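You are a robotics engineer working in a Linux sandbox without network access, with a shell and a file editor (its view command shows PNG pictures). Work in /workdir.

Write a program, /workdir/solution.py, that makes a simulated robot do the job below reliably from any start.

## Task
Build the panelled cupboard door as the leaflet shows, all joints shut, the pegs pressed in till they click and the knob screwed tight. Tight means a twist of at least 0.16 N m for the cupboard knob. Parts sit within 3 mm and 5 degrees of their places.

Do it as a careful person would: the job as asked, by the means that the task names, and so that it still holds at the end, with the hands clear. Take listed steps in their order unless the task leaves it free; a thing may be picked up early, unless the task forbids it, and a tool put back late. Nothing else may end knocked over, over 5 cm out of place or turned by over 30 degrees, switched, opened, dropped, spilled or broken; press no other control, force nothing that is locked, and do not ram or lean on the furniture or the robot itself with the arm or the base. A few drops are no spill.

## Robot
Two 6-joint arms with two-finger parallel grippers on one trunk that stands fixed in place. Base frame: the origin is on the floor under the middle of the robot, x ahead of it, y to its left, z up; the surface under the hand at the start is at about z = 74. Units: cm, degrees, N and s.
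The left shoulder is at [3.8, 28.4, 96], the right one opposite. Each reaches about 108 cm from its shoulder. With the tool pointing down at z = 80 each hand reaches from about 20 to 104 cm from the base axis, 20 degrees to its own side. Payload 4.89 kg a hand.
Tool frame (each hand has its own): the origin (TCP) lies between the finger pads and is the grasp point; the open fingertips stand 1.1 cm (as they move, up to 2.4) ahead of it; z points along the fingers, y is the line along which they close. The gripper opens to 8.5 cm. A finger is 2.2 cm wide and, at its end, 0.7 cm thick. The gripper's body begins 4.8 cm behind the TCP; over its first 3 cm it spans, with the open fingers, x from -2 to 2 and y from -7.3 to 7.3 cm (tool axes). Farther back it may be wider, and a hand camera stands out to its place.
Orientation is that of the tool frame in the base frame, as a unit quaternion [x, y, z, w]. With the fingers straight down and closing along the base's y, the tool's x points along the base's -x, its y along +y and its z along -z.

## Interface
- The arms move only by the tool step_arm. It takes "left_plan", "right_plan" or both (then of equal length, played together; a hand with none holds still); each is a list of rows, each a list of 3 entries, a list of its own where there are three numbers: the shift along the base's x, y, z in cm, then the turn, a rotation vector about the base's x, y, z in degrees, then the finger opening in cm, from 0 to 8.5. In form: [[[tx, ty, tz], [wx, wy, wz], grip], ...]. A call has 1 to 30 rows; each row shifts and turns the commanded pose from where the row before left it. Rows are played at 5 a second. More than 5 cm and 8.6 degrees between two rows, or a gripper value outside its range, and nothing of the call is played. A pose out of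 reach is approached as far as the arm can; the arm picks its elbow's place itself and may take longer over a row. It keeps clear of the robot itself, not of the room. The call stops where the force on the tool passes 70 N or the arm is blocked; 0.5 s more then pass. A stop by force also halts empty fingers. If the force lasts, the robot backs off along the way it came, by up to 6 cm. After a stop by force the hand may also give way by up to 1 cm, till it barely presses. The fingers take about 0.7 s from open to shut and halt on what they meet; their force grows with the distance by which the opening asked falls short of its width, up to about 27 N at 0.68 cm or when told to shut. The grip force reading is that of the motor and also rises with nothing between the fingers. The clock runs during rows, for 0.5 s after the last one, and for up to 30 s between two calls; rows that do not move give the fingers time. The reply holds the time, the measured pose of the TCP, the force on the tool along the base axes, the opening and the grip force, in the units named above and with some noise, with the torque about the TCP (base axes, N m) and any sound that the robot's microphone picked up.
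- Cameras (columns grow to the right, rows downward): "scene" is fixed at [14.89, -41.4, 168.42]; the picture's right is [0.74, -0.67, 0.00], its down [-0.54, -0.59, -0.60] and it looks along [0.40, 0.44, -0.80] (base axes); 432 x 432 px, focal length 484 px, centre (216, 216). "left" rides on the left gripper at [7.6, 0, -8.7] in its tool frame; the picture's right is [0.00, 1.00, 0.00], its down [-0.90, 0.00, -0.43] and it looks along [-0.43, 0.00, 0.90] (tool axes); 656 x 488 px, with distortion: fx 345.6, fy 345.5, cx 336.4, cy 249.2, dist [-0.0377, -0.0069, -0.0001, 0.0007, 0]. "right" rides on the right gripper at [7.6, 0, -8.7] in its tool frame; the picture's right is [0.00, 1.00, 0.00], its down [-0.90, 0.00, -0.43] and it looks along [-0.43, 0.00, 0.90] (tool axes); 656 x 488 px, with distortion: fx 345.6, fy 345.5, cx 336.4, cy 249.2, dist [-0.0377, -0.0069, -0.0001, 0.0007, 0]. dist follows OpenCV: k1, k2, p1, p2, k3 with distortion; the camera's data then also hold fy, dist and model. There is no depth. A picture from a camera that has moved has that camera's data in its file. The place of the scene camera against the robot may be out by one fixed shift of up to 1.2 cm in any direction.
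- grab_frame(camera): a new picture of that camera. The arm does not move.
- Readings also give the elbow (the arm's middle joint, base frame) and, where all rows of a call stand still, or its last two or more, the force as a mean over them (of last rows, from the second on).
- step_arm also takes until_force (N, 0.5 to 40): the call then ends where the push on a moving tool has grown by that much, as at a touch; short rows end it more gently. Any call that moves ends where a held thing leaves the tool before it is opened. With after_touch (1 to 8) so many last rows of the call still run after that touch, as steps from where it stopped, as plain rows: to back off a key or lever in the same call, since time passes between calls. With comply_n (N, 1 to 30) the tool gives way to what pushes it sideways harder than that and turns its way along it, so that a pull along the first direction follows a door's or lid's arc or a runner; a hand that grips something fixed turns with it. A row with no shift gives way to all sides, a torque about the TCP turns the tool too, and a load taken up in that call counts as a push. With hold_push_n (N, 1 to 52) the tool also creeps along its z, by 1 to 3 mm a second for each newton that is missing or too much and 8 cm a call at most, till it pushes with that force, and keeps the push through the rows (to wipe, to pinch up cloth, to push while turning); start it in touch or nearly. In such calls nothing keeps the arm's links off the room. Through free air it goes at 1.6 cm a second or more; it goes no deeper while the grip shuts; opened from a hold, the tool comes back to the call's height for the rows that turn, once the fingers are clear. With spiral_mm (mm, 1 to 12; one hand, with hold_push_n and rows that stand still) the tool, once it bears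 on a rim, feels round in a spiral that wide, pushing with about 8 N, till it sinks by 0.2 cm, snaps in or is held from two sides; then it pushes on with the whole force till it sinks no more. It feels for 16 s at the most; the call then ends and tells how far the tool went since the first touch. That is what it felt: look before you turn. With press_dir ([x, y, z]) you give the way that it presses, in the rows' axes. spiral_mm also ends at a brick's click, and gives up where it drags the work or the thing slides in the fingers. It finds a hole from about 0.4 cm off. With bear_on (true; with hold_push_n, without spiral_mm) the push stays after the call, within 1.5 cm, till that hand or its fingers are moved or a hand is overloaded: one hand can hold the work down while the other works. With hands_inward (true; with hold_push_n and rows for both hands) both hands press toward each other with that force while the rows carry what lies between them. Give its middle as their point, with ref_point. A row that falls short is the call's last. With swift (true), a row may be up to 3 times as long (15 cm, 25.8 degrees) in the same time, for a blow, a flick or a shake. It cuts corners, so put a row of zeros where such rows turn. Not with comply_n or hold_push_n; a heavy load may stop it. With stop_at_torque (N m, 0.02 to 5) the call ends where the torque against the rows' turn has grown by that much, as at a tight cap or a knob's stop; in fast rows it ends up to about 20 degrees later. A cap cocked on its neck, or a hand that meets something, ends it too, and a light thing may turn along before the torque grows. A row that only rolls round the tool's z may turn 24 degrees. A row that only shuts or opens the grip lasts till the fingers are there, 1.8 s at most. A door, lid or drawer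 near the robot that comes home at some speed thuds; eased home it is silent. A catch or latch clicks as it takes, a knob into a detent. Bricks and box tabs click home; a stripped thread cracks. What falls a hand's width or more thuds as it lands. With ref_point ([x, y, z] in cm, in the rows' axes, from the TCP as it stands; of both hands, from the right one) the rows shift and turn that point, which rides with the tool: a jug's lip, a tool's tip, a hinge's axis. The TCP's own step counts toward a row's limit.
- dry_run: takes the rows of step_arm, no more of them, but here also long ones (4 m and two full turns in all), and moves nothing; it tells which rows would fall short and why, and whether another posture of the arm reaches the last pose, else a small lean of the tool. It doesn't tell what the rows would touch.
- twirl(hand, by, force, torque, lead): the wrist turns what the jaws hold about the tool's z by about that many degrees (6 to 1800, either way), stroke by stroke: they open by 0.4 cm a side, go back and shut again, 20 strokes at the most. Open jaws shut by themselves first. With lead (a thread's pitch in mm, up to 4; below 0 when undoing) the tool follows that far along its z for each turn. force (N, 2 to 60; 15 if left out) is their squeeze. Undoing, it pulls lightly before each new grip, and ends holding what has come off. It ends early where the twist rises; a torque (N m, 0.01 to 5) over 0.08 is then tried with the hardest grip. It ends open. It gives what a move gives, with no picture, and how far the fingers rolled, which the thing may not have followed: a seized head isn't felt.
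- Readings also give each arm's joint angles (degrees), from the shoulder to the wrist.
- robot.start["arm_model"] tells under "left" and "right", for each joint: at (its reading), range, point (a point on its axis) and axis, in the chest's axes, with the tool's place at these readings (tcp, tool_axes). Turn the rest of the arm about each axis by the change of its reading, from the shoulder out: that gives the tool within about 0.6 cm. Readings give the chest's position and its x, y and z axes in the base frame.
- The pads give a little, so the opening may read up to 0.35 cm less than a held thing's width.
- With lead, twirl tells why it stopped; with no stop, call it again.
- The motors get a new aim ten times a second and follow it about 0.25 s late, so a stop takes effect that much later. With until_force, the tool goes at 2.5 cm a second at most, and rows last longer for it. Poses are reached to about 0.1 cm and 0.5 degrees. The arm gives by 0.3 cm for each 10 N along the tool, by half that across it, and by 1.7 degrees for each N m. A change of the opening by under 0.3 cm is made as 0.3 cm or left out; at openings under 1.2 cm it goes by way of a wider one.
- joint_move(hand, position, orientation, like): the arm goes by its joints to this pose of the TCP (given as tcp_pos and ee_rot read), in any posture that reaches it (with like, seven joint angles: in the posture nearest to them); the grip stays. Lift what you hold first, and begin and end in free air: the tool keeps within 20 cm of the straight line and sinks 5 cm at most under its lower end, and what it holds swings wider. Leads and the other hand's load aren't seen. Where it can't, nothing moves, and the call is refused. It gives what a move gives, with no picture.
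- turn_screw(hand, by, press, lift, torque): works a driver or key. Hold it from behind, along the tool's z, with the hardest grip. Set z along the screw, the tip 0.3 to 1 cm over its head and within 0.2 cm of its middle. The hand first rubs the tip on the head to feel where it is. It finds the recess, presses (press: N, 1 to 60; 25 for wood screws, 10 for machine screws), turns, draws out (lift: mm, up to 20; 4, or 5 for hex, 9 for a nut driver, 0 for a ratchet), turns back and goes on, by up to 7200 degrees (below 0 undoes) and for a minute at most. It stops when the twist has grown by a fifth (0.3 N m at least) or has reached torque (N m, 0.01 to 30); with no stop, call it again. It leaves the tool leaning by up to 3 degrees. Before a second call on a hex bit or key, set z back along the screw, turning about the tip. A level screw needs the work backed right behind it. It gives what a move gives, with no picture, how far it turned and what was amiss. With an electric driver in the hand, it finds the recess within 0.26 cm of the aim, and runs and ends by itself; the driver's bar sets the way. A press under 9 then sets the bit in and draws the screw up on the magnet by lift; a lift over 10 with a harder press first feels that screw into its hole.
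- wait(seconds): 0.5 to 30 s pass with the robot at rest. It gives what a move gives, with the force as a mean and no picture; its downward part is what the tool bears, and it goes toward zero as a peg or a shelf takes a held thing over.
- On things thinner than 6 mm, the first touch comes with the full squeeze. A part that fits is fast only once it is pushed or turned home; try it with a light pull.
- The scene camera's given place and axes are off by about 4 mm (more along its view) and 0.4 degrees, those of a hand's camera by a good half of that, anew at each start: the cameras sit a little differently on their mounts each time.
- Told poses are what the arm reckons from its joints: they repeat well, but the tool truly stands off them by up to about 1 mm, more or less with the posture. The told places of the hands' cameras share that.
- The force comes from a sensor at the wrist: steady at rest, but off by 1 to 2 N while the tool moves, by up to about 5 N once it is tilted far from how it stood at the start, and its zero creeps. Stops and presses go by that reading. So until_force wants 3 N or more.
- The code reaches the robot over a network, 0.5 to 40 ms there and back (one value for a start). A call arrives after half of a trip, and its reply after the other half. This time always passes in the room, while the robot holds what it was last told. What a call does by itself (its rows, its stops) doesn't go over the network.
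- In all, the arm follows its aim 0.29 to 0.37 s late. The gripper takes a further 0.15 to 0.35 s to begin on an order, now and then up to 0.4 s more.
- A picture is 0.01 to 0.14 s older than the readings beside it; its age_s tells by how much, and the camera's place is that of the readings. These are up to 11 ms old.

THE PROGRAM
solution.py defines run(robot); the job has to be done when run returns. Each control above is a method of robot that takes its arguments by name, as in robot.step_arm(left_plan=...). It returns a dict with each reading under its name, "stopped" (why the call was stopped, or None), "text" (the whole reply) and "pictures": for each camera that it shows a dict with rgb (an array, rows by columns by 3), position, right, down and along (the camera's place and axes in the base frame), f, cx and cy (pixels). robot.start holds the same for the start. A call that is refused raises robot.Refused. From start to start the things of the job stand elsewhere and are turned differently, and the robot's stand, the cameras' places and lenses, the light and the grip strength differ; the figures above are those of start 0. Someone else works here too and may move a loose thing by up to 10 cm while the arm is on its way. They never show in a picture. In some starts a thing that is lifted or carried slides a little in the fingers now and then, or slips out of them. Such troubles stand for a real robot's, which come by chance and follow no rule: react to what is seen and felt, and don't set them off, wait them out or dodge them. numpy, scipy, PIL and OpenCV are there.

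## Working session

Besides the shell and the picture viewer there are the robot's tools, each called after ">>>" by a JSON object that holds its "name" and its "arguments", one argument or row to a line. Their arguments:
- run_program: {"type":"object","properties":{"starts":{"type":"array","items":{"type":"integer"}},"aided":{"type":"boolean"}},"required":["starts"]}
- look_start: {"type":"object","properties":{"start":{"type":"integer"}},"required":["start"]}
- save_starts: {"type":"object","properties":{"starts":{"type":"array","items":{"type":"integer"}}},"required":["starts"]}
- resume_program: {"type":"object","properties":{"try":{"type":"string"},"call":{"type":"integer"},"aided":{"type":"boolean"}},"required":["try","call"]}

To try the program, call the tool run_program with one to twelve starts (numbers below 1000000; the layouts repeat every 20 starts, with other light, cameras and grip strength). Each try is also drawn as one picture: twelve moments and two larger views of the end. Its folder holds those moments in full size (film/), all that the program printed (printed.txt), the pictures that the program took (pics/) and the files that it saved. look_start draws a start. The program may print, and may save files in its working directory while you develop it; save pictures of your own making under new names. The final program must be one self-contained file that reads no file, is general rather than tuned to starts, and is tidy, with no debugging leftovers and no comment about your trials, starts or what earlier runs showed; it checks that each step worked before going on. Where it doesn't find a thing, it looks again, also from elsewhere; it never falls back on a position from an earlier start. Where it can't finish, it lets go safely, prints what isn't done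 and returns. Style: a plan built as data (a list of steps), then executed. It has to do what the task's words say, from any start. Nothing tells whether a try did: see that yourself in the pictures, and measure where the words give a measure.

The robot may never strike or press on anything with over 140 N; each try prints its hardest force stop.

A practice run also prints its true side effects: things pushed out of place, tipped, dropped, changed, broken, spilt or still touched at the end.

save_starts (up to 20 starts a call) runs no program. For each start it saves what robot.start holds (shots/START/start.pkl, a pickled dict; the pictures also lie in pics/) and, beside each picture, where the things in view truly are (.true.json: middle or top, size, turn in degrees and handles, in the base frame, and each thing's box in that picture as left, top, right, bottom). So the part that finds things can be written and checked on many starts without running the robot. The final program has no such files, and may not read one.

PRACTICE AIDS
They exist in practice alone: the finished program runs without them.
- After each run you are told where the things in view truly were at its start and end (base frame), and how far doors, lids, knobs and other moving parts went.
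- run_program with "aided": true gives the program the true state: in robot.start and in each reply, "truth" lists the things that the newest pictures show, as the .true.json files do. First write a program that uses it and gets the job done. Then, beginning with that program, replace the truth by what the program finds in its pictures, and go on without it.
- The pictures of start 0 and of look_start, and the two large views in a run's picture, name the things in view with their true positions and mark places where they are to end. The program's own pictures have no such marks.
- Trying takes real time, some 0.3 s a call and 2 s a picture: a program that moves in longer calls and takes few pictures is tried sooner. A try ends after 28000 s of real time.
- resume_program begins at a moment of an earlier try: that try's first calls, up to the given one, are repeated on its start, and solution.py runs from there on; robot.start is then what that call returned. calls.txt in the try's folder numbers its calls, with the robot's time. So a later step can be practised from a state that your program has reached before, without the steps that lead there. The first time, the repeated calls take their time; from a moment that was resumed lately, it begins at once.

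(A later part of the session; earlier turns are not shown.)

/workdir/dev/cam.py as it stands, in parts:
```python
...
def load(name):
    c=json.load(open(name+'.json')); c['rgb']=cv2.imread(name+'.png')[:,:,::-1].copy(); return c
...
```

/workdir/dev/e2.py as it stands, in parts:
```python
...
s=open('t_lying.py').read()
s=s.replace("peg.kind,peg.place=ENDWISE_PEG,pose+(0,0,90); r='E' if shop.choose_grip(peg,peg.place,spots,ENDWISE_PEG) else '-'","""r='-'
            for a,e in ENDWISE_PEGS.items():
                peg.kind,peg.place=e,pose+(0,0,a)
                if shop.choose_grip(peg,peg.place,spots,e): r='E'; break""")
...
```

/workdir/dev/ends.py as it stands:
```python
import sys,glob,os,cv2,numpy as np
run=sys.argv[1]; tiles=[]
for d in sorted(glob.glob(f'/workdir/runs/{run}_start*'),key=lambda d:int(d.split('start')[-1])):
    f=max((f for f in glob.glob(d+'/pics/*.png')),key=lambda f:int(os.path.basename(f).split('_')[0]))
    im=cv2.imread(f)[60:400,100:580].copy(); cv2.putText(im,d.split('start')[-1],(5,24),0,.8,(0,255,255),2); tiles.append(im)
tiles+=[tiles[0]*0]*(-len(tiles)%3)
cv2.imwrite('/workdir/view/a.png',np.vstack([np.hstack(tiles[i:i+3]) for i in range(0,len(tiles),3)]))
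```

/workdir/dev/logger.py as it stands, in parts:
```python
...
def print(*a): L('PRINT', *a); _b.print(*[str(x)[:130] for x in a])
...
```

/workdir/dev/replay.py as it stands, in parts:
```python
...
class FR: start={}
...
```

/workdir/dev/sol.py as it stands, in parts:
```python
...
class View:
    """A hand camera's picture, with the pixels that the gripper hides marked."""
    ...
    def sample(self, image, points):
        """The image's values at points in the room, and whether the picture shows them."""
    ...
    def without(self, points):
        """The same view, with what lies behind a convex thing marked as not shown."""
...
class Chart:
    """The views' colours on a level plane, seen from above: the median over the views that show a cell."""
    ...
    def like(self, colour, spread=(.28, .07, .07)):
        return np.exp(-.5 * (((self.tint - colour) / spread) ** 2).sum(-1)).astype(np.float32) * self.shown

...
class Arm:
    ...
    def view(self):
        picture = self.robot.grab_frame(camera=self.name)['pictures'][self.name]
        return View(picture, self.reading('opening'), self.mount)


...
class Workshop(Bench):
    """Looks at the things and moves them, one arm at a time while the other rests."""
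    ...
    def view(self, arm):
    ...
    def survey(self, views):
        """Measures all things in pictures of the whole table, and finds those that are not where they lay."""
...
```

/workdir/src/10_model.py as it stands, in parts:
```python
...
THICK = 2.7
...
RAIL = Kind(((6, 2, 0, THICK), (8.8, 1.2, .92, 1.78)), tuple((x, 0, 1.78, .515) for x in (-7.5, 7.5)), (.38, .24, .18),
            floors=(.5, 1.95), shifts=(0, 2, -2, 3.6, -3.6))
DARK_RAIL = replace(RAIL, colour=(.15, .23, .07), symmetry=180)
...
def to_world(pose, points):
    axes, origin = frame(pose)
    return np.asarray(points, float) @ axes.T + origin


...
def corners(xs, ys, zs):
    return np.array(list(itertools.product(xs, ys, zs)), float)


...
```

>>> {"name": "run_program", "arguments": {
  "starts": [144,145,146,147,148,149,150,151],
  "aided": false
}}

```text
start 144: the program ran to its end; ended at 1076 s after 541 calls; force stops 0; side effects: none; picture: runs/063_start144/film.png
truly, at the start (base frame, cm): hinge stile middle [77.8, 9.7, 75.3], turned -91.0 degrees; knob stile middle [71.5, -27.9, 75.9], turned 10.0 degrees; end rail middle [62.5, 15.1, 75.3], turned 71.0 degrees; dark middle rail middle [70.4, 30.6, 75.3], turned 4.0 degrees; end rail middle [59.8, 53.5, 75.3], turned -122.0 degrees; raised panel middle [82.0, 47.5, 75.3], turned -97.0 degrees; raised panel middle [64.4, -1.9, 75.3], turned 78.0 degrees; joint peg middle [68.6, -12.4, 76.9], turned -86.0 degrees; joint peg middle [68.9, -16.0, 76.9], turned -86.0 degrees; joint peg middle [69.2, -19.5, 76.9], turned -86.0 degrees; joint peg middle [72.2, -12.1, 76.9], turned -86.0 degrees; joint peg middle [72.5, -15.7, 76.9], turned -86.0 degrees; joint peg middle [72.7, -19.3, 76.9], turned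 -86.0 degrees; cupboard knob middle [53.6, -17.3, 75.6], turned 33.0 degrees; joint peg block middle [70.7, -15.8, 75.0], turned -86.0 degrees
truly, at the end (base frame, cm): hinge stile middle [79.5, 9.3, 75.3], turned -90.0 degrees; knob stile middle [63.1, 9.4, 75.9], turned 90.0 degrees; end rail middle [71.3, 21.9, 75.3], turned 90.0 degrees; dark middle rail middle [71.3, 9.4, 75.3], turned 90.0 degrees; end rail middle [71.3, -3.1, 75.3], turned -90.0 degrees; raised panel middle [71.3, 3.1, 75.3], turned -90.0 degrees; raised panel middle [71.3, 15.5, 75.3], turned 90.0 degrees; joint peg middle [78.8, 9.3, 76.5], turned -45.0 degrees; joint peg middle [78.8, 21.8, 76.5], turned -45.0 degrees; joint peg middle [78.8, -3.2, 76.5], turned -75.0 degrees; cupboard knob middle [62.9, 3.1, 78.3], turned 52.0 degrees
first look: the end rail is not found
right rail: the end rail is not seen where it lay
The door is built.

start 145: the program ran to its end; ended at 909 s after 434 calls; force stops 0; side effects: none; picture: runs/063_start145/film.png
truly, at the start (base frame, cm): hinge stile middle [69.4, -3.0, 75.3], turned -90.0 degrees; knob stile middle [62.4, -44.6, 75.9], turned -174.0 degrees; end rail middle [50.8, 10.2, 75.3], turned 52.0 degrees; dark middle rail middle [55.9, 30.1, 75.3], turned -89.0 degrees; end rail middle [49.7, 38.8, 75.3], turned 74.0 degrees; raised panel middle [55.0, -8.6, 75.3], turned 57.0 degrees; raised panel middle [47.0, -27.6, 75.3], turned 166.0 degrees; joint peg middle [57.4, -29.4, 76.9], turned -55.0 degrees; joint peg middle [59.4, -32.3, 76.9], turned -55.0 degrees; joint peg middle [61.5, -35.3, 76.9], turned -55.0 degrees; joint peg middle [60.3, -27.3, 76.9], turned -55.0 degrees; joint peg middle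 [62.4, -30.3, 76.9], turned -55.0 degrees; joint peg middle [64.4, -33.2, 76.9], turned -55.0 degrees; cupboard knob middle [75.6, -28.5, 75.6], turned -130.0 degrees; joint peg block middle [60.9, -31.3, 75.0], turned -55.0 degrees; door leaflet middle [83.9, -3.0, 87.3], turned -90.0 degrees
truly, at the end (base frame, cm): hinge stile middle [69.5, -3.1, 75.3], turned -90.0 degrees; knob stile middle [53.1, -3.1, 75.9], turned 90.0 degrees; end rail middle [61.3, 9.4, 75.3], turned 90.0 degrees; dark middle rail middle [61.3, -3.1, 75.3], turned -90.0 degrees; end rail middle [61.3, -15.6, 75.3], turned -90.0 degrees; raised panel middle [61.4, -9.2, 75.3], turned 90.0 degrees; raised panel middle [61.4, 3.3, 75.3], turned 90.0 degrees; joint peg middle [68.8, -15.6, 76.5], turned -15.0 degrees; joint peg middle [53.8, 9.4, 76.5], turned 0.0 degrees; joint peg middle [53.8, -15.6, 76.5], turned -29.0 degrees; cupboard knob middle [52.9, -9.4, 78.3], turned -151.0 degrees; joint peg block middle [60.9, -31.3, 75.0], turned -55.0 degrees
The door is built.

start 146: the program ran to its end; ended at 1150 s after 553 calls; force stops 0; side effects: none; picture: runs/063_start146/film.png
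truly, at the start (base frame, cm): hinge stile middle [78.4, 8.8, 75.3], turned -92.0 degrees; knob stile middle [70.0, -26.2, 75.9], turned -176.0 degrees; end rail middle [63.0, 24.7, 75.3], turned 171.0 degrees; dark middle rail middle [54.0, 28.8, 75.3], turned -176.0 degrees; end rail middle [58.5, 53.5, 75.3], turned -62.0 degrees; raised panel middle [83.8, 45.9, 75.3], turned 49.0 degrees; raised panel middle [56.7, -1.2, 75.3], turned 149.0 degrees; joint peg middle [73.4, -11.2, 76.9], turned -92.0 degrees; joint peg middle [73.3, -14.8, 76.9], turned -92.0 degrees; joint peg middle [73.2, -18.4, 76.9], turned -92.0 degrees; joint peg middle [77.0, -11.3, 76.9], turned -92.0 degrees; joint peg middle [76.9, -14.9, 76.9], turned -92.0 degrees; joint peg middle [76.8, -18.5, 76.9], turned -92.0 degrees; cupboard knob middle [64.5, 12.5, 75.6], turned -179.0 degrees; joint peg block middle [75.1, -14.9, 75.0], turned -92.0 degrees; door leaflet middle [94.3, 13.3, 87.3], turned -88.0 degrees
truly, at the end (base frame, cm): hinge stile middle [79.5, 9.9, 75.3], turned -90.0 degrees; knob stile middle [63.1, 9.8, 75.9], turned 90.0 degrees; end rail middle [71.3, 22.4, 75.3], turned 90.0 degrees; dark middle rail middle [71.3, 9.8, 75.3], turned -90.0 degrees; end rail middle [71.3, -2.6, 75.3], turned -90.0 degrees; raised panel middle [71.4, 3.7, 75.3], turned 90.0 degrees; raised panel middle [71.3, 16.1, 75.3], turned 90.0 degrees; joint peg middle [78.8, 9.9, 76.5], turned -52.0 degrees; joint peg middle [63.8, 22.3, 76.5], turned -104.0 degrees; joint peg middle [63.8, 9.8, 76.5], turned -75.0 degrees; joint peg middle [78.8, 22.4, 76.5], turned -90.0 degrees; joint peg middle [78.8, -2.6, 76.5], turned -75.0 degrees; joint peg middle [63.8, -2.7, 76.5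], turned -75.0 degrees; cupboard knob middle [62.9, 3.6, 78.3], turned 178.0 degrees
left panel: the fingers shut to 0.0 cm, which is not the panel
The door is built.

start 147: the program ran to its end; ended at 1009 s after 468 calls; force stops 0; side effects: none; picture: runs/063_start147/film.png
truly, at the start (base frame, cm): hinge stile middle [82.1, 4.8, 75.3], turned -92.0 degrees; knob stile middle [71.3, -42.8, 75.9], turned -176.0 degrees; end rail middle [73.9, 36.5, 75.3], turned -83.0 degrees; dark middle rail middle [65.9, 26.6, 75.3], turned 68.0 degrees; end rail middle [67.3, 9.1, 75.3], turned 51.0 degrees; raised panel middle [93.9, 40.4, 75.3], turned 175.0 degrees; raised panel middle [66.0, -27.9, 75.3], turned -15.0 degrees; joint peg middle [79.3, -16.3, 76.9], turned -84.0 degrees; joint peg middle [79.7, -19.9, 76.9], turned -84.0 degrees; joint peg middle [80.1, -23.5, 76.9], turned -84.0 degrees; joint peg middle [82.9, -16.0, 76.9], turned -84.0 degrees; joint peg middle [83.3, -19.5, 76.9], turned -84.0 degrees; joint peg middle [83.6, -23.1, 76.9], turned -84.0 degrees; cupboard knob middle [71.2, -2.4, 75.6], turned 166.0 degrees; joint peg block middle [81.5, -19.7, 75.0], turned -84.0 degrees
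truly, at the end (base frame, cm): hinge stile middle [84.5, 5.2, 75.3], turned -90.0 degrees; knob stile middle [68.1, 5.2, 75.9], turned 90.0 degrees; end rail middle [76.3, -7.3, 75.3], turned -90.0 degrees; dark middle rail middle [76.3, 5.2, 75.3], turned 90.0 degrees; end rail middle [76.3, 17.7, 75.3], turned 90.0 degrees; raised panel middle [76.3, -0.9, 75.3], turned 90.0 degrees; raised panel middle [76.3, 11.5, 75.3], turned -90.0 degrees; joint peg middle [83.8, 17.7, 76.5], turned -74.0 degrees; joint peg middle [83.8, -7.3, 76.5], turned -76.0 degrees; joint peg middle [68.8, -7.3, 76.5], turned -75.0 degrees; cupboard knob middle [67.9, -1.0, 78.3], turned -179.0 degrees
The door is built.

start 148: the program ran to its end; ended at 1083 s after 511 calls; force stops 0; side effects: none; picture: runs/063_start148/film.png
truly, at the start (base frame, cm): hinge stile middle [58.6, 3.3, 75.3], turned -178.0 degrees; knob stile middle [59.6, -42.1, 75.9], turned 175.0 degrees; end rail middle [55.0, 17.6, 75.3], turned -143.0 degrees; dark middle rail middle [55.1, 30.7, 75.3], turned 85.0 degrees; end rail middle [58.8, 45.9, 75.3], turned 116.0 degrees; raised panel middle [82.2, 35.0, 75.3], turned -45.0 degrees; raised panel middle [54.0, -28.6, 75.3], turned 88.0 degrees; joint peg middle [71.9, -22.4, 76.9], turned -115.0 degrees; joint peg middle [70.4, -25.7, 76.9], turned -115.0 degrees; joint peg middle [68.9, -29.0, 76.9], turned -115.0 degrees; joint peg middle [75.2, -23.9, 76.9], turned -115.0 degrees; joint peg middle [73.7, -27.2, 76.9], turned -115.0 degrees; joint peg middle [72.2, -30.5, 76.9], turned -115.0 degrees; cupboard knob middle [49.8, -11.0, 75.6], turned -148.0 degrees; joint peg block middle [72.0, -26.4, 75.0], turned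 -115.0 degrees; door leaflet middle [88.9, 2.0, 87.3], turned -90.0 degrees
truly, at the end (base frame, cm): hinge stile middle [74.5, 1.8, 75.3], turned -90.0 degrees; knob stile middle [58.1, 1.9, 75.9], turned 90.0 degrees; end rail middle [66.3, 14.3, 75.3], turned 90.0 degrees; dark middle rail middle [66.3, 1.8, 75.3], turned 90.0 degrees; end rail middle [66.3, -10.7, 75.3], turned -90.0 degrees; raised panel middle [66.4, -4.5, 75.3], turned -90.0 degrees; raised panel middle [66.3, 8.0, 75.3], turned 90.0 degrees; joint peg middle [73.8, 14.3, 76.5], turned -60.0 degrees; joint peg middle [73.8, -10.7, 76.5], turned -76.0 degrees; joint peg middle [58.8, 1.9, 76.5], turned -90.0 degrees; joint peg middle [73.8, 1.8, 76.5], turned -117.0 degrees; joint peg middle [58.8, 14.4, 76.5], turned -87.0 degrees; joint peg middle [58.8, -10.6, 76.5], turned -104.0 degrees; cupboard knob middle [57.9, -4.4, 78.3], turned -129.0 degrees; joint peg block middle [72.0, -26.4, 75.0], turned -115.0 degrees
left peg of the knob stile: stopped in row 6 (right hand): the held thing left the tool; the commanded pose is now the measured on
The door is built.

start 149: the program ran to its end; ended at 954 s after 439 calls; force stops 0; side effects: none; picture: runs/063_start149/film.png
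truly, at the start (base frame, cm): hinge stile middle [83.9, 6.4, 75.3], turned -90.0 degrees; knob stile middle [82.5, -35.0, 75.9], turned -166.0 degrees; end rail middle [64.8, 16.0, 75.3], turned 95.0 degrees; dark middle rail middle [67.4, 26.9, 75.3], turned 101.0 degrees; end rail middle [64.1, 36.5, 75.3], turned -92.0 degrees; raised panel middle [83.2, 40.5, 75.3], turned -56.0 degrees; raised panel middle [63.0, -7.1, 75.3], turned 74.0 degrees; joint peg middle [75.3, -13.3, 76.9], turned -91.0 degrees; joint peg middle [75.2, -16.9, 76.9], turned -91.0 degrees; joint peg middle [75.2, -20.5, 76.9], turned -91.0 degrees; joint peg middle [78.9, -13.4, 76.9], turned -91.0 degrees; joint peg middle [78.8, -17.0, 76.9], turned -91.0 degrees; joint peg middle [78.8, -20.6, 76.9], turned -91.0 degrees; cupboard knob middle [74.4, -4.3, 75.6], turned 1.0 degrees; joint peg block middle [77.0, -17.0, 75.0], turned -91.0 degrees
truly, at the end (base frame, cm): hinge stile middle [84.5, 6.8, 75.3], turned -90.0 degrees; knob stile middle [68.1, 6.9, 75.9], turned 90.0 degrees; end rail middle [76.3, 19.3, 75.3], turned 90.0 degrees; dark middle rail middle [76.3, 6.8, 75.3], turned 90.0 degrees; end rail middle [76.3, -5.6, 75.3], turned -90.0 degrees; raised panel middle [76.3, 0.7, 75.3], turned -90.0 degrees; raised panel middle [76.3, 13.2, 75.3], turned 90.0 degrees; joint peg middle [83.8, 6.8, 76.5], turned -46.0 degrees; joint peg middle [83.8, 19.3, 76.5], turned -57.0 degrees; joint peg middle [83.8, -5.7, 76.5], turned -76.0 degrees; joint peg middle [68.8, -5.6, 76.5], turned -75.0 degrees
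The door is built.

start 150: the program ran to its end; ended at 1055 s after 502 calls; force stops 0; side effects: none; picture: runs/063_start150/film.png
truly, at the start (base frame, cm): hinge stile middle [61.1, 10.3, 75.3], turned 176.0 degrees; knob stile middle [67.1, -36.4, 75.9], turned -176.0 degrees; end rail middle [55.9, 20.5, 75.3], turned 89.0 degrees; dark middle rail middle [59.4, 47.2, 75.3], turned 92.0 degrees; end rail middle [62.2, 35.6, 75.3], turned -126.0 degrees; raised panel middle [84.8, 32.6, 75.3], turned 43.0 degrees; raised panel middle [67.1, -3.8, 75.3], turned -17.0 degrees; joint peg middle [64.3, -21.7, 76.9], turned -100.0 degrees; joint peg middle [63.7, -25.2, 76.9], turned -100.0 degrees; joint peg middle [63.1, -28.8, 76.9], turned -100.0 degrees; joint peg middle [67.9, -22.3, 76.9], turned -100.0 degrees; joint peg middle [67.2, -25.9, 76.9], turned -100.0 degrees; joint peg middle [66.6, -29.4, 76.9], turned -100.0 degrees; cupboard knob middle [53.2, -22.9, 75.6], turned -11.0 degrees; joint peg block middle [65.5, -25.6, 75.0], turned -100.0 degrees
truly, at the end (base frame, cm): hinge stile middle [74.5, 2.1, 75.3], turned -90.0 degrees; knob stile middle [58.1, 2.2, 75.9], turned 90.0 degrees; end rail middle [66.3, 14.6, 75.3], turned 90.0 degrees; dark middle rail middle [66.3, 2.1, 75.3], turned 90.0 degrees; end rail middle [66.3, -10.3, 75.3], turned -90.0 degrees; raised panel middle [66.4, -4.1, 75.3], turned 90.0 degrees; raised panel middle [66.3, 8.3, 75.3], turned 90.0 degrees; joint peg middle [73.8, 2.1, 76.5], turned -121.0 degrees; joint peg middle [58.8, 14.7, 76.5], turned -120.0 degrees; joint peg middle [73.8, 14.6, 76.5], turned -60.0 degrees; joint peg middle [73.8, -10.4, 76.5], turned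 -75.0 degrees; joint peg middle [58.8, -10.3, 76.5], turned -89.0 degrees; cupboard knob middle [57.9, -4.1, 78.3], turned 13.0 degrees; joint peg block middle [65.5, -25.6, 75.0], turned -100.0 degrees
The door is built.

start 151: the program ran to its end; ended at 999 s after 472 calls; force stops 0; side effects: none; picture: runs/063_start151/film.png
truly, at the start (base frame, cm): hinge stile middle [73.3, -8.2, 75.3], turned -94.0 degrees; knob stile middle [61.1, -47.3, 75.9], turned 176.0 degrees; end rail middle [52.6, 18.0, 75.3], turned 101.0 degrees; dark middle rail middle [51.9, 31.2, 75.3], turned -70.0 degrees; end rail middle [51.9, 4.4, 75.3], turned 56.0 degrees; raised panel middle [74.0, 24.6, 75.3], turned 49.0 degrees; raised panel middle [53.2, -36.3, 75.3], turned -86.0 degrees; joint peg middle [66.1, -32.5, 76.9], turned -84.0 degrees; joint peg middle [66.5, -36.1, 76.9], turned -84.0 degrees; joint peg middle [66.8, -39.7, 76.9], turned -84.0 degrees; joint peg middle [69.7, -32.2, 76.9], turned -84.0 degrees; joint peg middle [70.0, -35.7, 76.9], turned -84.0 degrees; joint peg middle [70.4, -39.3, 76.9], turned -84.0 degrees; cupboard knob middle [65.5, -10.3, 75.6], turned 18.0 degrees; joint peg block middle [68.2, -35.9, 75.0], turned -84.0 degrees
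truly, at the end (base frame, cm): hinge stile middle [74.5, -8.4, 75.3], turned -90.0 degrees; knob stile middle [58.1, -8.4, 75.9], turned 90.0 degrees; end rail middle [66.3, -20.9, 75.3], turned -90.0 degrees; dark middle rail middle [66.3, -8.5, 75.3], turned -90.0 degrees; end rail middle [66.3, 4.0, 75.3], turned 90.0 degrees; raised panel middle [66.4, -14.6, 75.3], turned 90.0 degrees; raised panel middle [66.3, -2.1, 75.3], turned -90.0 degrees; joint peg middle [73.8, -8.4, 76.5], turned -16.0 degrees; joint peg middle [58.8, 4.1, 76.5], turned 0.0 degrees; joint peg middle [58.8, -8.4, 76.5], turned -60.0 degrees; joint peg middle [73.8, 4.1, 76.5], turned -60.0 degrees; joint peg middle [73.8, -20.9, 76.5], turned -91.0 degrees; joint peg middle [58.8, -20.9, 76.5], turned -61.0 degrees; cupboard knob middle [57.9, -14.7, 78.3], turned 17.0 degrees; joint peg block middle [68.2, -35.9, 75.0], turned -84.0 degrees
The door is built.
```

```bash
cd /workdir && python3 dev/ends.py 063; for d in runs/063_start*; do echo == $d; grep -E ' rise -?[0-9]' $d/log.txt | awk '{printf "%s/%s ", $3,$4} END{print ""}'; grep -E ' door (left|right) ' $d/log.txt | awk '{printf "%s ", $4} END{print ""}'; awk '/STEP joints shut/{f=1} /STEP left peg of the hinge/{f=0} /STEP door square/{f=1} f' $d/log.txt | grep -E 'STEP| door (left|right) |field|grasped|hold_push_n.: 5' | cut -c1-110; grep -E 'UNSEAT|Traceback' $d/log.txt; done
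```

```text
== runs/063_start144
0.11/0.71 0.08/0.65 0.04/0.55 0.1/0.75 0.08/0.71 0.07/0.68 0.06/0.86 0.08/0.88 0.02/0.9 0.02/0.9 0.02/0.9 0.04/0.8 0.04/0.81 0.04/0.81 
[-0.08, [-0.04, [-0.06, [-0.04, [-0.07, [-0.07, [-0.06, [-0.05, [-0.03, [-0.05, [-0.05, [-0.14, [-0.07, [-0.05, 
 577.7 STEP joints shut
 577.7 door right [-0.05, -0.36, 0.08] ks[0.01, -0.02, 0.2]
1044.6 STEP door square
1046.3 door right [-0.14, -0.31, 0.42] ks[-0.05, 0.2, 0.38]
1056.4 grasped knob stile right 3.6 180 0 2 0.8
1070.0 door right [-0.07, -0.31, 0.08] ks[0.06, 0.08, 0.11]
1070.0 STEP panels centred
1070.0 door right [-0.05, -0.31, 0.07] ks[0.05, 0.08, 0.11]
1070.0 field [-0.02, -0.06, 0.47] 0.92
1070.0 field [0.05, 0.07, 0.15] 0.92
== runs/063_start145
0.08/0.66 0.13/0.72 0.21/0.83 0.2/0.66 0.14/0.74 0.07/0.8 0.2/0.56 0.2/0.82 0.2/0.9 0.2/0.9 0.19/0.92 0.2/0.69 0.22/0.78 0.22/0.78 
[-0.16, [-0.08, [-0.04, [-0.04, [-0.07, [-0.14, [-0.07, [-0.06, [-0.06, [-0.06, [-0.05, [-0.09, [-0.0, [-0.03, 
 462.7 STEP joints shut
 462.7 door right [-0.05, 0.1, 0.07] ks[0.06, -0.04, -0.04]
 879.7 STEP door square
 881.4 door right [-0.09, -0.07, 0.15] ks[-0.02, -0.03, 0.42]
 891.5 grasped knob stile right -3.6 180 0 2 0.8
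 904.5 door right [-0.0, -0.08, 0.01] ks[0.05, -0.03, 0.01]
 904.5 STEP panels centred
 904.5 door right [-0.03, -0.09, -0.09] ks[0.05, -0.06, 0.12]
 904.5 field [0.05, 0.09, 0.21] 0.92
 904.5 field [0.09, 0.15, -0.02] 0.92
== runs/063_start146
0.07/0.75 0.08/0.83 0.06/0.79 0.06/0.89 0.01/0.66 0.06/0.82 0.09/0.91 0.05/0.88 -0.02/0.9 -0.02/0.9 -0.01/0.88 0.07/0.8 0.1/0.78 0.1/0.8 0.1/0.8 0.1/0.8 
[-0.04, [-0.03, [-0.04, [-0.01, [-0.04, [-0.01, [-0.02, [-0.01, [-0.02, [-0.03, [-0.03, [-0.12, [-0.02, [-0.02, [-0.02, [-0.03, 
 624.9 STEP joints shut
 624.9 door right [-0.03, 0.59, -0.04] ks[0.05, 0.03, 0.12]
1091.2 STEP door square
1092.8 door left [-0.12, 0.81, 0.15] ks[-0.08, 0.06, 0.34]
1104.0 grasped knob stile left -3.6 0 0 2 0.8
1117.4 door left [-0.02, 0.82, -0.07] ks[0.04, -0.08, 0.13]
1117.4 STEP panels centred
1117.4 door left [-0.02, 0.83, -0.06] ks[0.04, -0.08, 0.13]
1117.4 field [-0.02, -0.21, 0.55] 0.92
1117.4 field [0.04, -0.22, 0.19] 0.92
1128.9   #541 centre_panels l p[71.31, 4.01, 79.08] y-15.5 l0.1 F[0.8, -1.5, 4.3] g0.0 {'hold_push_n': 5}  
1131.9 door left [-0.02, 0.81, -0.05] ks[0.04, -0.06, 0.07]
1131.9 field [0.01, -0.2, 0.37] 0.92
1131.9 field [0.08, 0.06, 0.08] 0.92
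1142.5   #548 centre_panels l p[71.36, 16.49, 79.06] y-15.1 l0.0 F[0.4, -1.7, 4.6] g0.0 {'hold_push_n': 5}  
1145.4 door left [-0.03, 0.79, -0.06] ks[0.04, -0.07, 0.08]
1145.4 field [-0.01, 0.01, 0.27] 0.92
1145.4 field [0.1, 0.06, 0.11] 0.89
== runs/063_start147
0.11/0.8 0.1/0.86 0.14/0.67 0.13/0.73 0.08/0.78 0.07/0.83 0.08/0.92 0.08/0.9 0.15/0.68 0.14/0.68 0.15/0.67 0.14/0.67 0.13/0.75 0.13/0.8 
[-0.11, [-0.1, [-0.06, [-0.06, [-0.11, [-0.11, [-0.1, [-0.13, [-0.07, [-0.08, [-0.09, [-0.18, [-0.06, [-0.06, 
 521.1 STEP joints shut
 521.1 door right [-0.09, 0.4, -0.1] ks[0.06, 0.0, 0.08]
 978.4 STEP door square
 980.1 door right [-0.18, 0.36, 0.09] ks[-0.07, 0.0, 0.31]
 990.8 grasped knob stile right 3.6 180 0 2 0.8
1003.3 door right [-0.06, 0.36, -0.14] ks[0.05, -0.02, 0.14]
1003.3 STEP panels centred
1003.3 door right [-0.06, 0.35, -0.16] ks[0.05, -0.02, 0.15]
1003.3 field [-0.04, 0.05, -0.02] 0.92
1003.3 field [0.03, 0.12, 0.06] 0.92
== runs/063_start148
0.1/0.59 0.08/0.6 0.08/0.57 0.04/0.52 0.1/0.73 0.08/0.68 0.07/0.81 0.08/0.88 0.07/0.9 0.05/0.88 0.04/0.88 0.11/0.79 0.11/0.79 0.13/0.74 0.1/0.8 
[-0.08, [-0.0, [0.01, [-0.01, [-0.02, [-0.02, [-0.02, [-0.01, [0.01, [-0.01, [-0.01, [-0.03, [-0.09, [-0.01, [-0.01, 
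 530.3 STEP joints shut
 530.3 door right [-0.01, -0.19, -0.25] ks[0.06, 0.08, -0.03]
1051.9 STEP door square
1053.5 door right [-0.09, -0.19, -0.01] ks[-0.03, 0.21, 0.28]
1064.7 grasped knob stile right 3.6 180 0 2 0.8
1078.1 door right [-0.01, -0.16, -0.26] ks[0.07, 0.08, 0.07]
1078.1 STEP panels centred
1078.1 door right [-0.01, -0.16, -0.27] ks[0.07, 0.08, 0.05]
1078.1 field [0.03, -0.0, 0.28] 0.92
1078.1 field [0.08, 0.02, 0.23] 0.92
== runs/063_start149
0.08/0.7 0.05/0.85 0.05/0.8 0.02/0.75 0.06/0.91 0.07/0.88 0.03/0.88 0.03/0.88 0.23/0.56 0.26/0.54 0.26/0.55 
[-0.08, [-0.05, [-0.05, [-0.08, [-0.07, [-0.04, [-0.05, [-0.06, [-0.15, [-0.12, [-0.1, 
 497.9 STEP joints shut
 497.9 door left [-0.06, -0.13, -0.49] ks[0.05, 0.03, 0.01]
 922.2 STEP door square
 924.0 door right [-0.15, -0.25, -0.12] ks[-0.04, 0.04, 0.54]
 934.3 grasped knob stile right 3.6 180 0 2 0.8
 948.2 door right [-0.12, -0.28, -0.35] ks[0.05, 0.06, 0.1]
 948.2 STEP panels centred
 948.2 door right [-0.1, -0.27, -0.35] ks[0.05, 0.05, 0.15]
 948.2 field [-0.0, 0.11, 0.35] 0.87
 948.2 field [0.06, 0.04, 0.07] 0.92
== runs/063_start150
0.04/0.69 0.01/0.86 0.07/0.91 0.05/0.84 0.01/0.84 0.0/0.68 -0.02/0.92 0.01/0.88 0.05/0.79 0.05/0.9 0.04/0.9 0.08/0.79 0.06/0.79 0.06/0.79 
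[-0.11, [-0.07, [0.18, [0.16, [-0.07, [-0.11, [-0.08, [-0.08, [0.13, [0.14, [0.14, [0.1, [0.15, [0.14, 
 530.1 STEP joints shut
 530.1 door right [0.14, 0.2, -0.21] ks[0.01, -0.04, 0.3]
1022.9 STEP door square
1024.6 door right [0.1, 0.23, -0.03] ks[-0.04, 0.01, 0.46]
1035.0 grasped knob stile right 3.6 180 0 2 0.8
1049.5 door right [0.15, 0.22, -0.21] ks[0.05, 0.03, 0.12]
1049.5 STEP panels centred
1049.5 door right [0.14, 0.23, -0.21] ks[0.05, 0.03, 0.13]
1049.5 field [-0.01, -0.06, 0.17] 0.92
1049.5 field [0.1, -0.03, -0.04] 0.92
== runs/063_start151
0.09/0.79 0.02/0.77 0.02/0.94 0.13/0.76 0.08/0.74 0.05/0.84 0.06/0.76 0.07/0.9 0.06/0.9 0.07/0.9 0.07/0.8 0.08/0.8 0.07/0.8 
[-0.05, [-0.08, [-0.05, [0.01, [-0.0, [-0.0, [0.01, [0.01, [0.01, [0.01, [-0.11, [-0.05, [-0.05, 
 526.4 STEP joints shut
 526.4 door right [0.01, -0.13, 0.03] ks[0.04, 0.01, 0.01]
 968.1 STEP door square
 970.2 door left [-0.11, -0.25, 0.08] ks[-0.04, 0.0, 0.5]
 980.3 grasped knob stile left -3.6 0 0 2 0.8
 993.0 door left [-0.05, -0.26, -0.1] ks[0.05, -0.01, 0.1]
 993.0 STEP panels centred
 993.0 door left [-0.05, -0.27, -0.11] ks[0.05, -0.01, 0.09]
 993.0 field [0.03, 0.01, 0.23] 0.92
 993.0 field [0.1, 0.03, 0.51] 0.92
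```

```bash
cd /workdir && head -75 runs/063_start144/log.txt | grep -vE '#[0-9]+ (overlook|pic|look_around)' | cut -c1-170; cd dev; timeout 400 python3 t_exact.py 063
```

```text
   0.0 STEP first look
  27.4 found hinge stile [77.83, 9.36, 89.29] 
  27.4 found knob stile [71.58, -28.01, -170.2] 
  27.4 found panel [64.56, -2.17, 167.98] 
  27.4 found panel [81.96, 47.08, 172.97] 
  27.4 found peg block [70.83, -15.99, -85.79] 
  27.4 PRINT first look: the end rail is not found
  34.5   #20 rise l p[55.98, 46.0, 113.99] y-0.1 l-9.9 F[0.3, 0.6, -0.5] g8.53   
  54.6 measure hinge stile [77.83, 9.36, 89.29] -> [77.86, 9.43, 89.34] q0.87 
  54.6 measure knob stile [71.58, -28.01, -170.2] -> [71.58, -27.95, -169.66] q0.66 
  54.6 measure panel [64.56, -2.17, 167.98] -> [64.6, -2.05, 167.94] q0.71 
  54.6 measure panel [81.96, 47.08, 172.97] -> [81.99, 47.12, 172.9] q0.87 
  54.6 measure peg block [70.83, -15.99, -85.79] -> [70.84, -15.97, -85.79] q0.51 
  54.6 found dark rail [70.56, 30.31, 94.22] 
  54.6 found end rail [60.01, 53.13, 148.13] 
  54.6 found end rail [62.6, 14.81, 161.2] 
  54.6 STEP first look
  83.0 measure hinge stile [77.86, 9.43, 89.34] -> [77.84, 9.32, 89.29] q0.84 
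  83.0 measure knob stile [71.58, -27.95, -169.66] -> [71.53, -27.89, -169.66] q0.52 
  83.0 measure panel [64.6, -2.05, 167.94] -> [64.51, -2.2, 168.25] q0.76 
  83.0 measure panel [81.99, 47.12, 172.9] -> [81.93, 47.03, 173.06] q0.73 multiprocessing.pool.RemoteTraceback: 
"""
Traceback (most recent call last):
  File "/workdir/dev/t_exact.py", line 55, in one
    r,door=measure(*last_view(d)); (a,b),(c,e)=r['panels']
                    ~~~~~~~~~^^^
  File "/workdir/dev/t_exact.py", line 13, in last_view
    shop.survey([V(f) for f in fs[:8]]); M={}
    ~~~~~~~~~~~^^^^^^^^^^^^^^^^^^^^^^^^
  File "/workdir/dev/sol.py", line 1127, in survey
    self.find_parts(views, lost, height, mark)
    ~~~~~~~~~~~~~~~^^^^^^^^^^^^^^^^^^^^^^^^^^^
  File "/workdir/dev/sol.py", line 1154, in find_parts
    raise Trouble(f'the {thing.name} is not found')
sol.Trouble: the end rail is not found
"""

The above exception was the direct cause of the following exception:

Traceback (most recent call last):
  File "/workdir/dev/t_exact.py", line 61, in <module>
    for l in p.imap(one,runs): print(l,flush=True)
             ~~~~~~^^^^^^^^^^
sol.Trouble: the end rail is not found
```

View /workdir/view/a.png

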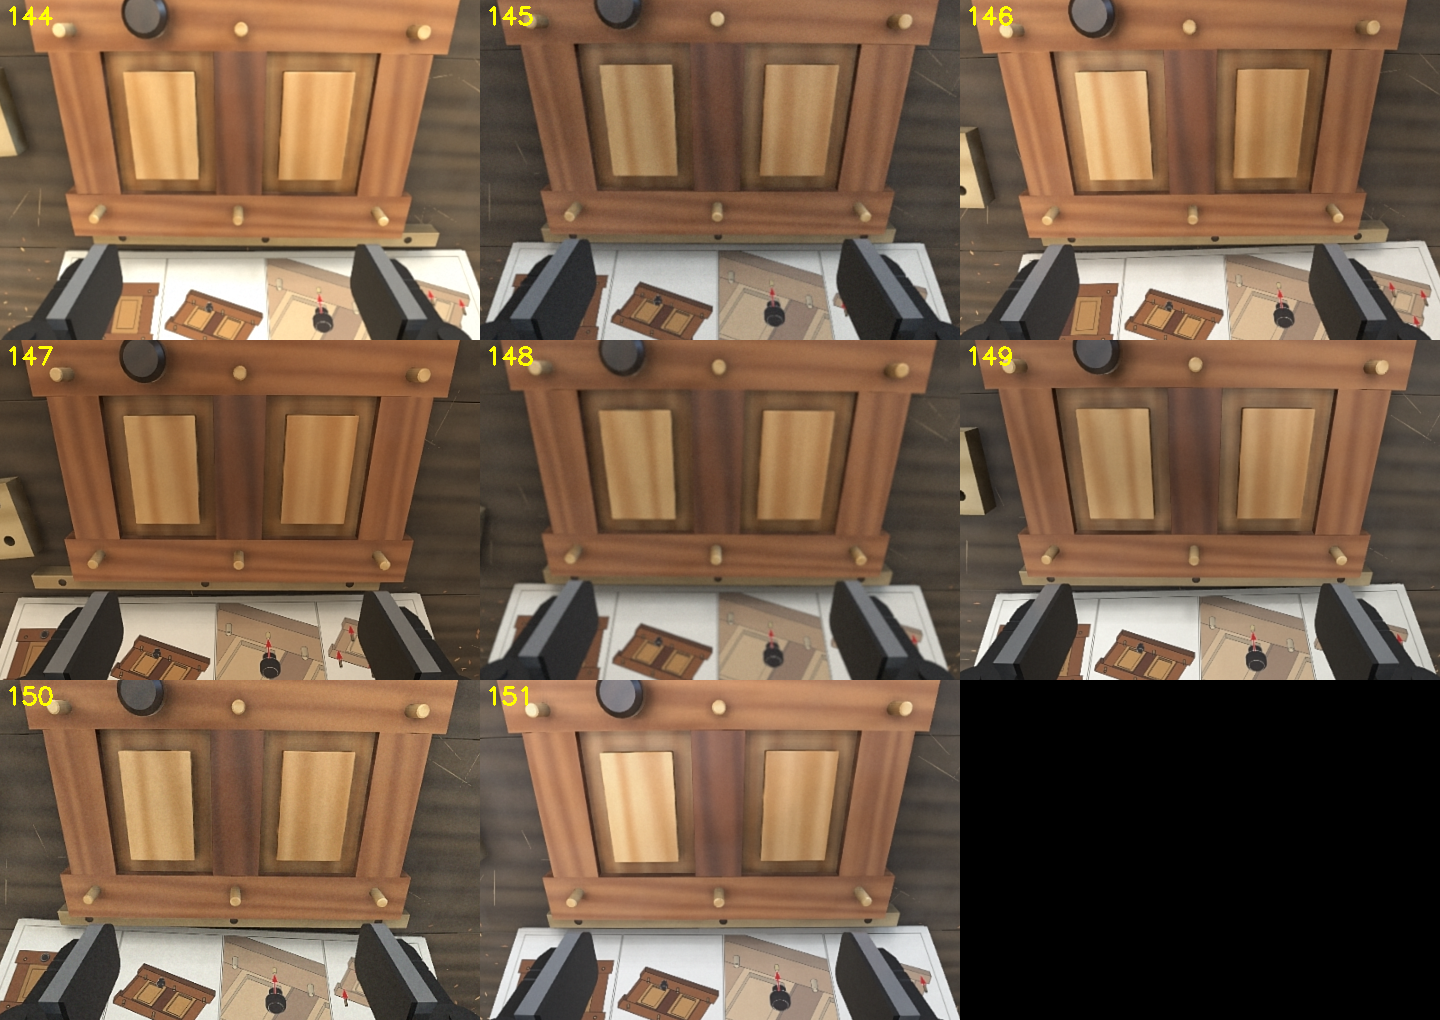

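```bash
cd /workdir/dev && cat > t_144.py <<'EOF'
from replay import *
d='/workdir/runs/'+sys.argv[1]
fs=sorted((f for f in glob.glob(d+'/pics/*.png') if '/000_' not in f),key=lambda f:int(os.path.basename(f).split('_')[0]))
_m=Chart.match
def m(s,kind,*a,**k):
    r=_m(s,kind,*a,**k); print('match',kind.half,round(r[0],2),r[1]); return r
Chart.match=m
_f=sol.fit
def f(kind,p,*a,**k):
    r=_f(kind,p,*a,**k); print('    fit',r[0],round(r[1],2)); return r
sol.fit=f
ims=[]
for lo in (0,8):
    shop=Workshop(FR)
    def V(f):
        class A: view=staticmethod(lambda:View(load(f[:-4]),8.5,np.zeros(6)))
        return shop.view(A)
    views=[V(f) for f in fs[lo:lo+8]]
    try: shop.survey(views)
    except Trouble as t: print('TROUBLE',t)
    vs=[v.without(shop.leaflet.points) for v in views]
    ch=Chart(vs,shop.table+(-2,2),2.4); lk=np.max([ch.like(k.colour) for k in (RAIL,DARK_RAIL)],0)
    ims.append(cv2.resize((lk[::-1,::-1]*255).astype(np.uint8),(720,420),interpolation=cv2.INTER_NEAREST))
    for p in ((70.4,30.6,94),(59.8,53.5,148),(62.5,15.1,161)):
        pts=to_world(p,corners(np.linspace(-5,5,11),(-1,0,1),(THICK,)))
        print(p,[(np.median(a[s],0).round(2).tolist(),int(np.median(v.sample(v.rgb,pts)[0][s][:,0]))) for v in vs for a,s in [v.sample(v.tint,pts)] if s.sum()>10])
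top=cv2.cvtColor(np.hstack(ims),cv2.COLOR_GRAY2BGR)
row=lambda L:np.hstack([cv2.resize(cv2.imread(f),(360,268)) for f in L])
cv2.imwrite('/workdir/view/b.png',np.vstack([top,row(fs[:4]),row(fs[4:8])]))
EOF
python3 t_144.py 063_start144
```

```text
match [17.   0.8] 1.16 [82.67 11.67 90.  ]
    fit [82.52 11.67 89.98] 0.63
match [15.5  2.2] 0.79 [77.57  9.37 90.  ]
    fit [77.83  9.36 89.29] 0.83
    fit [ 77.84   9.38 -90.71] 0.25
match [15.5  2.2] 0.75 [ 71.17 -28.23  10.  ]
    fit [ 71.54 -27.99   9.6 ] 0.26
    fit [  71.58  -28.01 -170.19] 0.63
match [6.7  4.85] 0.47 [ 64.37  -2.23 170.  ]
    fit [ 64.56  -2.17 167.98] 0.66
    fit [ 64.56  -2.17 -12.02] 0.66
match [6.7  4.85] 0.33 [ 81.57  46.97 175.  ]
    fit [ 81.96  47.08 172.96] 0.84
    fit [81.96 47.08 -7.04] 0.84
match [5.4 3.6] 0.72 [ 70.77 -15.83  95.  ]
    fit [ 70.83 -15.99  94.22] 0.61
    fit [ 70.83 -15.99 -85.78] 0.61
match [8.8 2. ] 0.72 [ 62.77  14.57 160.  ]
    fit [ 62.56  14.76 161.1 ] 0.89
    fit [ 62.56  14.76 -18.9 ] 0.89
match [8.8 2. ] 0.65 [70.37 30.17 95.  ]
    fit [70.52 30.25 94.25] 0.76
    fit [ 70.52  30.25 -85.75] 0.76
match [8.8 2. ] 0.02 [74.77  4.17 85.  ]
    fit [75.94  4.95 81.94] 0.15
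    fit [ 75.94   4.95 -98.06] 0.15
TROUBLE the end rail is not found
(70.4, 30.6, 94) [([0.05999999865889549, 0.2800000011920929, 0.10999999940395355], 144), ([0.07999999821186066, 0.25, 0.05999999865889549], 146), ([-0.18000000715255737, 0.2800000011920929, 0.11999999731779099], 91), ([-0.07999999821186066, 0.25999999046325684, 0.09000000357627869], 91), ([0.1899999976158142, 0.20999999344348907, 0.03999999910593033], 126), ([0.09000000357627869, 0.23999999463558197, 0.07999999821186066], 120)]
(59.8, 53.5, 148) [([-0.009999999776482582, 0.2199999988079071, 0.12999999523162842], 106), ([0.15000000596046448, 0.23000000417232513, 0.1599999964237213], 128), ([0.029999999329447746, 0.23000000417232513, 0.17000000178813934], 116)]
(62.5, 15.1, 161) [([0.4000000059604645, 0.20000000298023224, 0.1599999964237213], 199), ([0.4099999964237213, 0.1899999976158142, 0.14000000059604645], 200), ([0.20000000298023224, 0.2199999988079071, 0.18000000715255737], 132), ([0.4000000059604645, 0.20999999344348907, 0.1599999964237213], 146), ([0.46000000834465027, 0.20999999344348907, 0.18000000715255737], 177), ([0.4300000071525574, 0.20999999344348907, 0.18000000715255737], 169)]
match [17.   0.8] 1.18 [82.67 11.67 90.  ]
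    fit [82.54 11.75 89.92] 0.67
match [15.5  2.2] 0.82 [77.57  9.37 90.  ]
    fit [77.86  9.43 89.34] 0.87
    fit [ 77.86   9.45 -90.68] 0.25
match [15.5  2.2] 0.75 [ 71.57 -27.83  10.  ]
    fit [ 71.59 -27.95  10.34] 0.23
    fit [  71.58  -27.95 -169.68] 0.66
match [6.7  4.85] 0.53 [ 64.77  -2.23 170.  ]
    fit [ 64.6   -2.05 167.96] 0.71
    fit [ 64.6   -2.05 -12.04] 0.71
match [6.7  4.85] 0.34 [ 81.57  46.97 170.  ]
    fit [ 81.99  47.12 172.89] 0.87
    fit [81.99 47.12 -7.11] 0.87
match [5.4 3.6] 0.72 [ 70.77 -15.83  95.  ]
    fit [ 70.84 -15.96  94.22] 0.51
    fit [ 70.84 -15.96 -85.78] 0.51
match [8.8 2. ] 0.73 [ 62.37  14.97 160.  ]
    fit [ 62.6   14.81 161.2 ] 0.86
    fit [ 62.6   14.81 -18.8 ] 0.86
match [8.8 2. ] 0.59 [70.37 30.17 95.  ]
    fit [70.56 30.31 94.22] 0.79
    fit [ 70.56  30.31 -85.78] 0.79
match [8.8 2. ] 0.43 [ 59.97  52.97 150.  ]
    fit [ 60.01  53.13 148.13] 0.88
    fit [ 60.01  53.13 -31.87] 0.88
(70.4, 30.6, 94) [([-0.07999999821186066, 0.2800000011920929, 0.11999999731779099], 91), ([-0.15000000596046448, 0.27000001072883606, 0.10999999940395355], 89), ([0.1899999976158142, 0.2199999988079071, 0.07000000029802322], 122), ([0.07999999821186066, 0.25, 0.05999999865889549], 151)]
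(59.8, 53.5, 148) [([0.029999999329447746, 0.2199999988079071, 0.15000000596046448], 102), ([0.009999999776482582, 0.23000000417232513, 0.12999999523162842], 101), ([0.1599999964237213, 0.23999999463558197, 0.1599999964237213], 122), ([0.07000000029802322, 0.23999999463558197, 0.18000000715255737], 103)]
(62.5, 15.1, 161) [([0.3199999928474426, 0.2199999988079071, 0.18000000715255737], 136), ([0.4099999964237213, 0.20999999344348907, 0.1599999964237213], 151), ([0.5, 0.20999999344348907, 0.1899999976158142], 174), ([0.44999998807907104, 0.20999999344348907, 0.1899999976158142], 149), ([0.3199999928474426, 0.20999999344348907, 0.17000000178813934], 189), ([0.41999998688697815, 0.1899999976158142, 0.15000000596046448], 209), ([0.33000001311302185, 0.20999999344348907, 0.1599999964237213], 211)]
```

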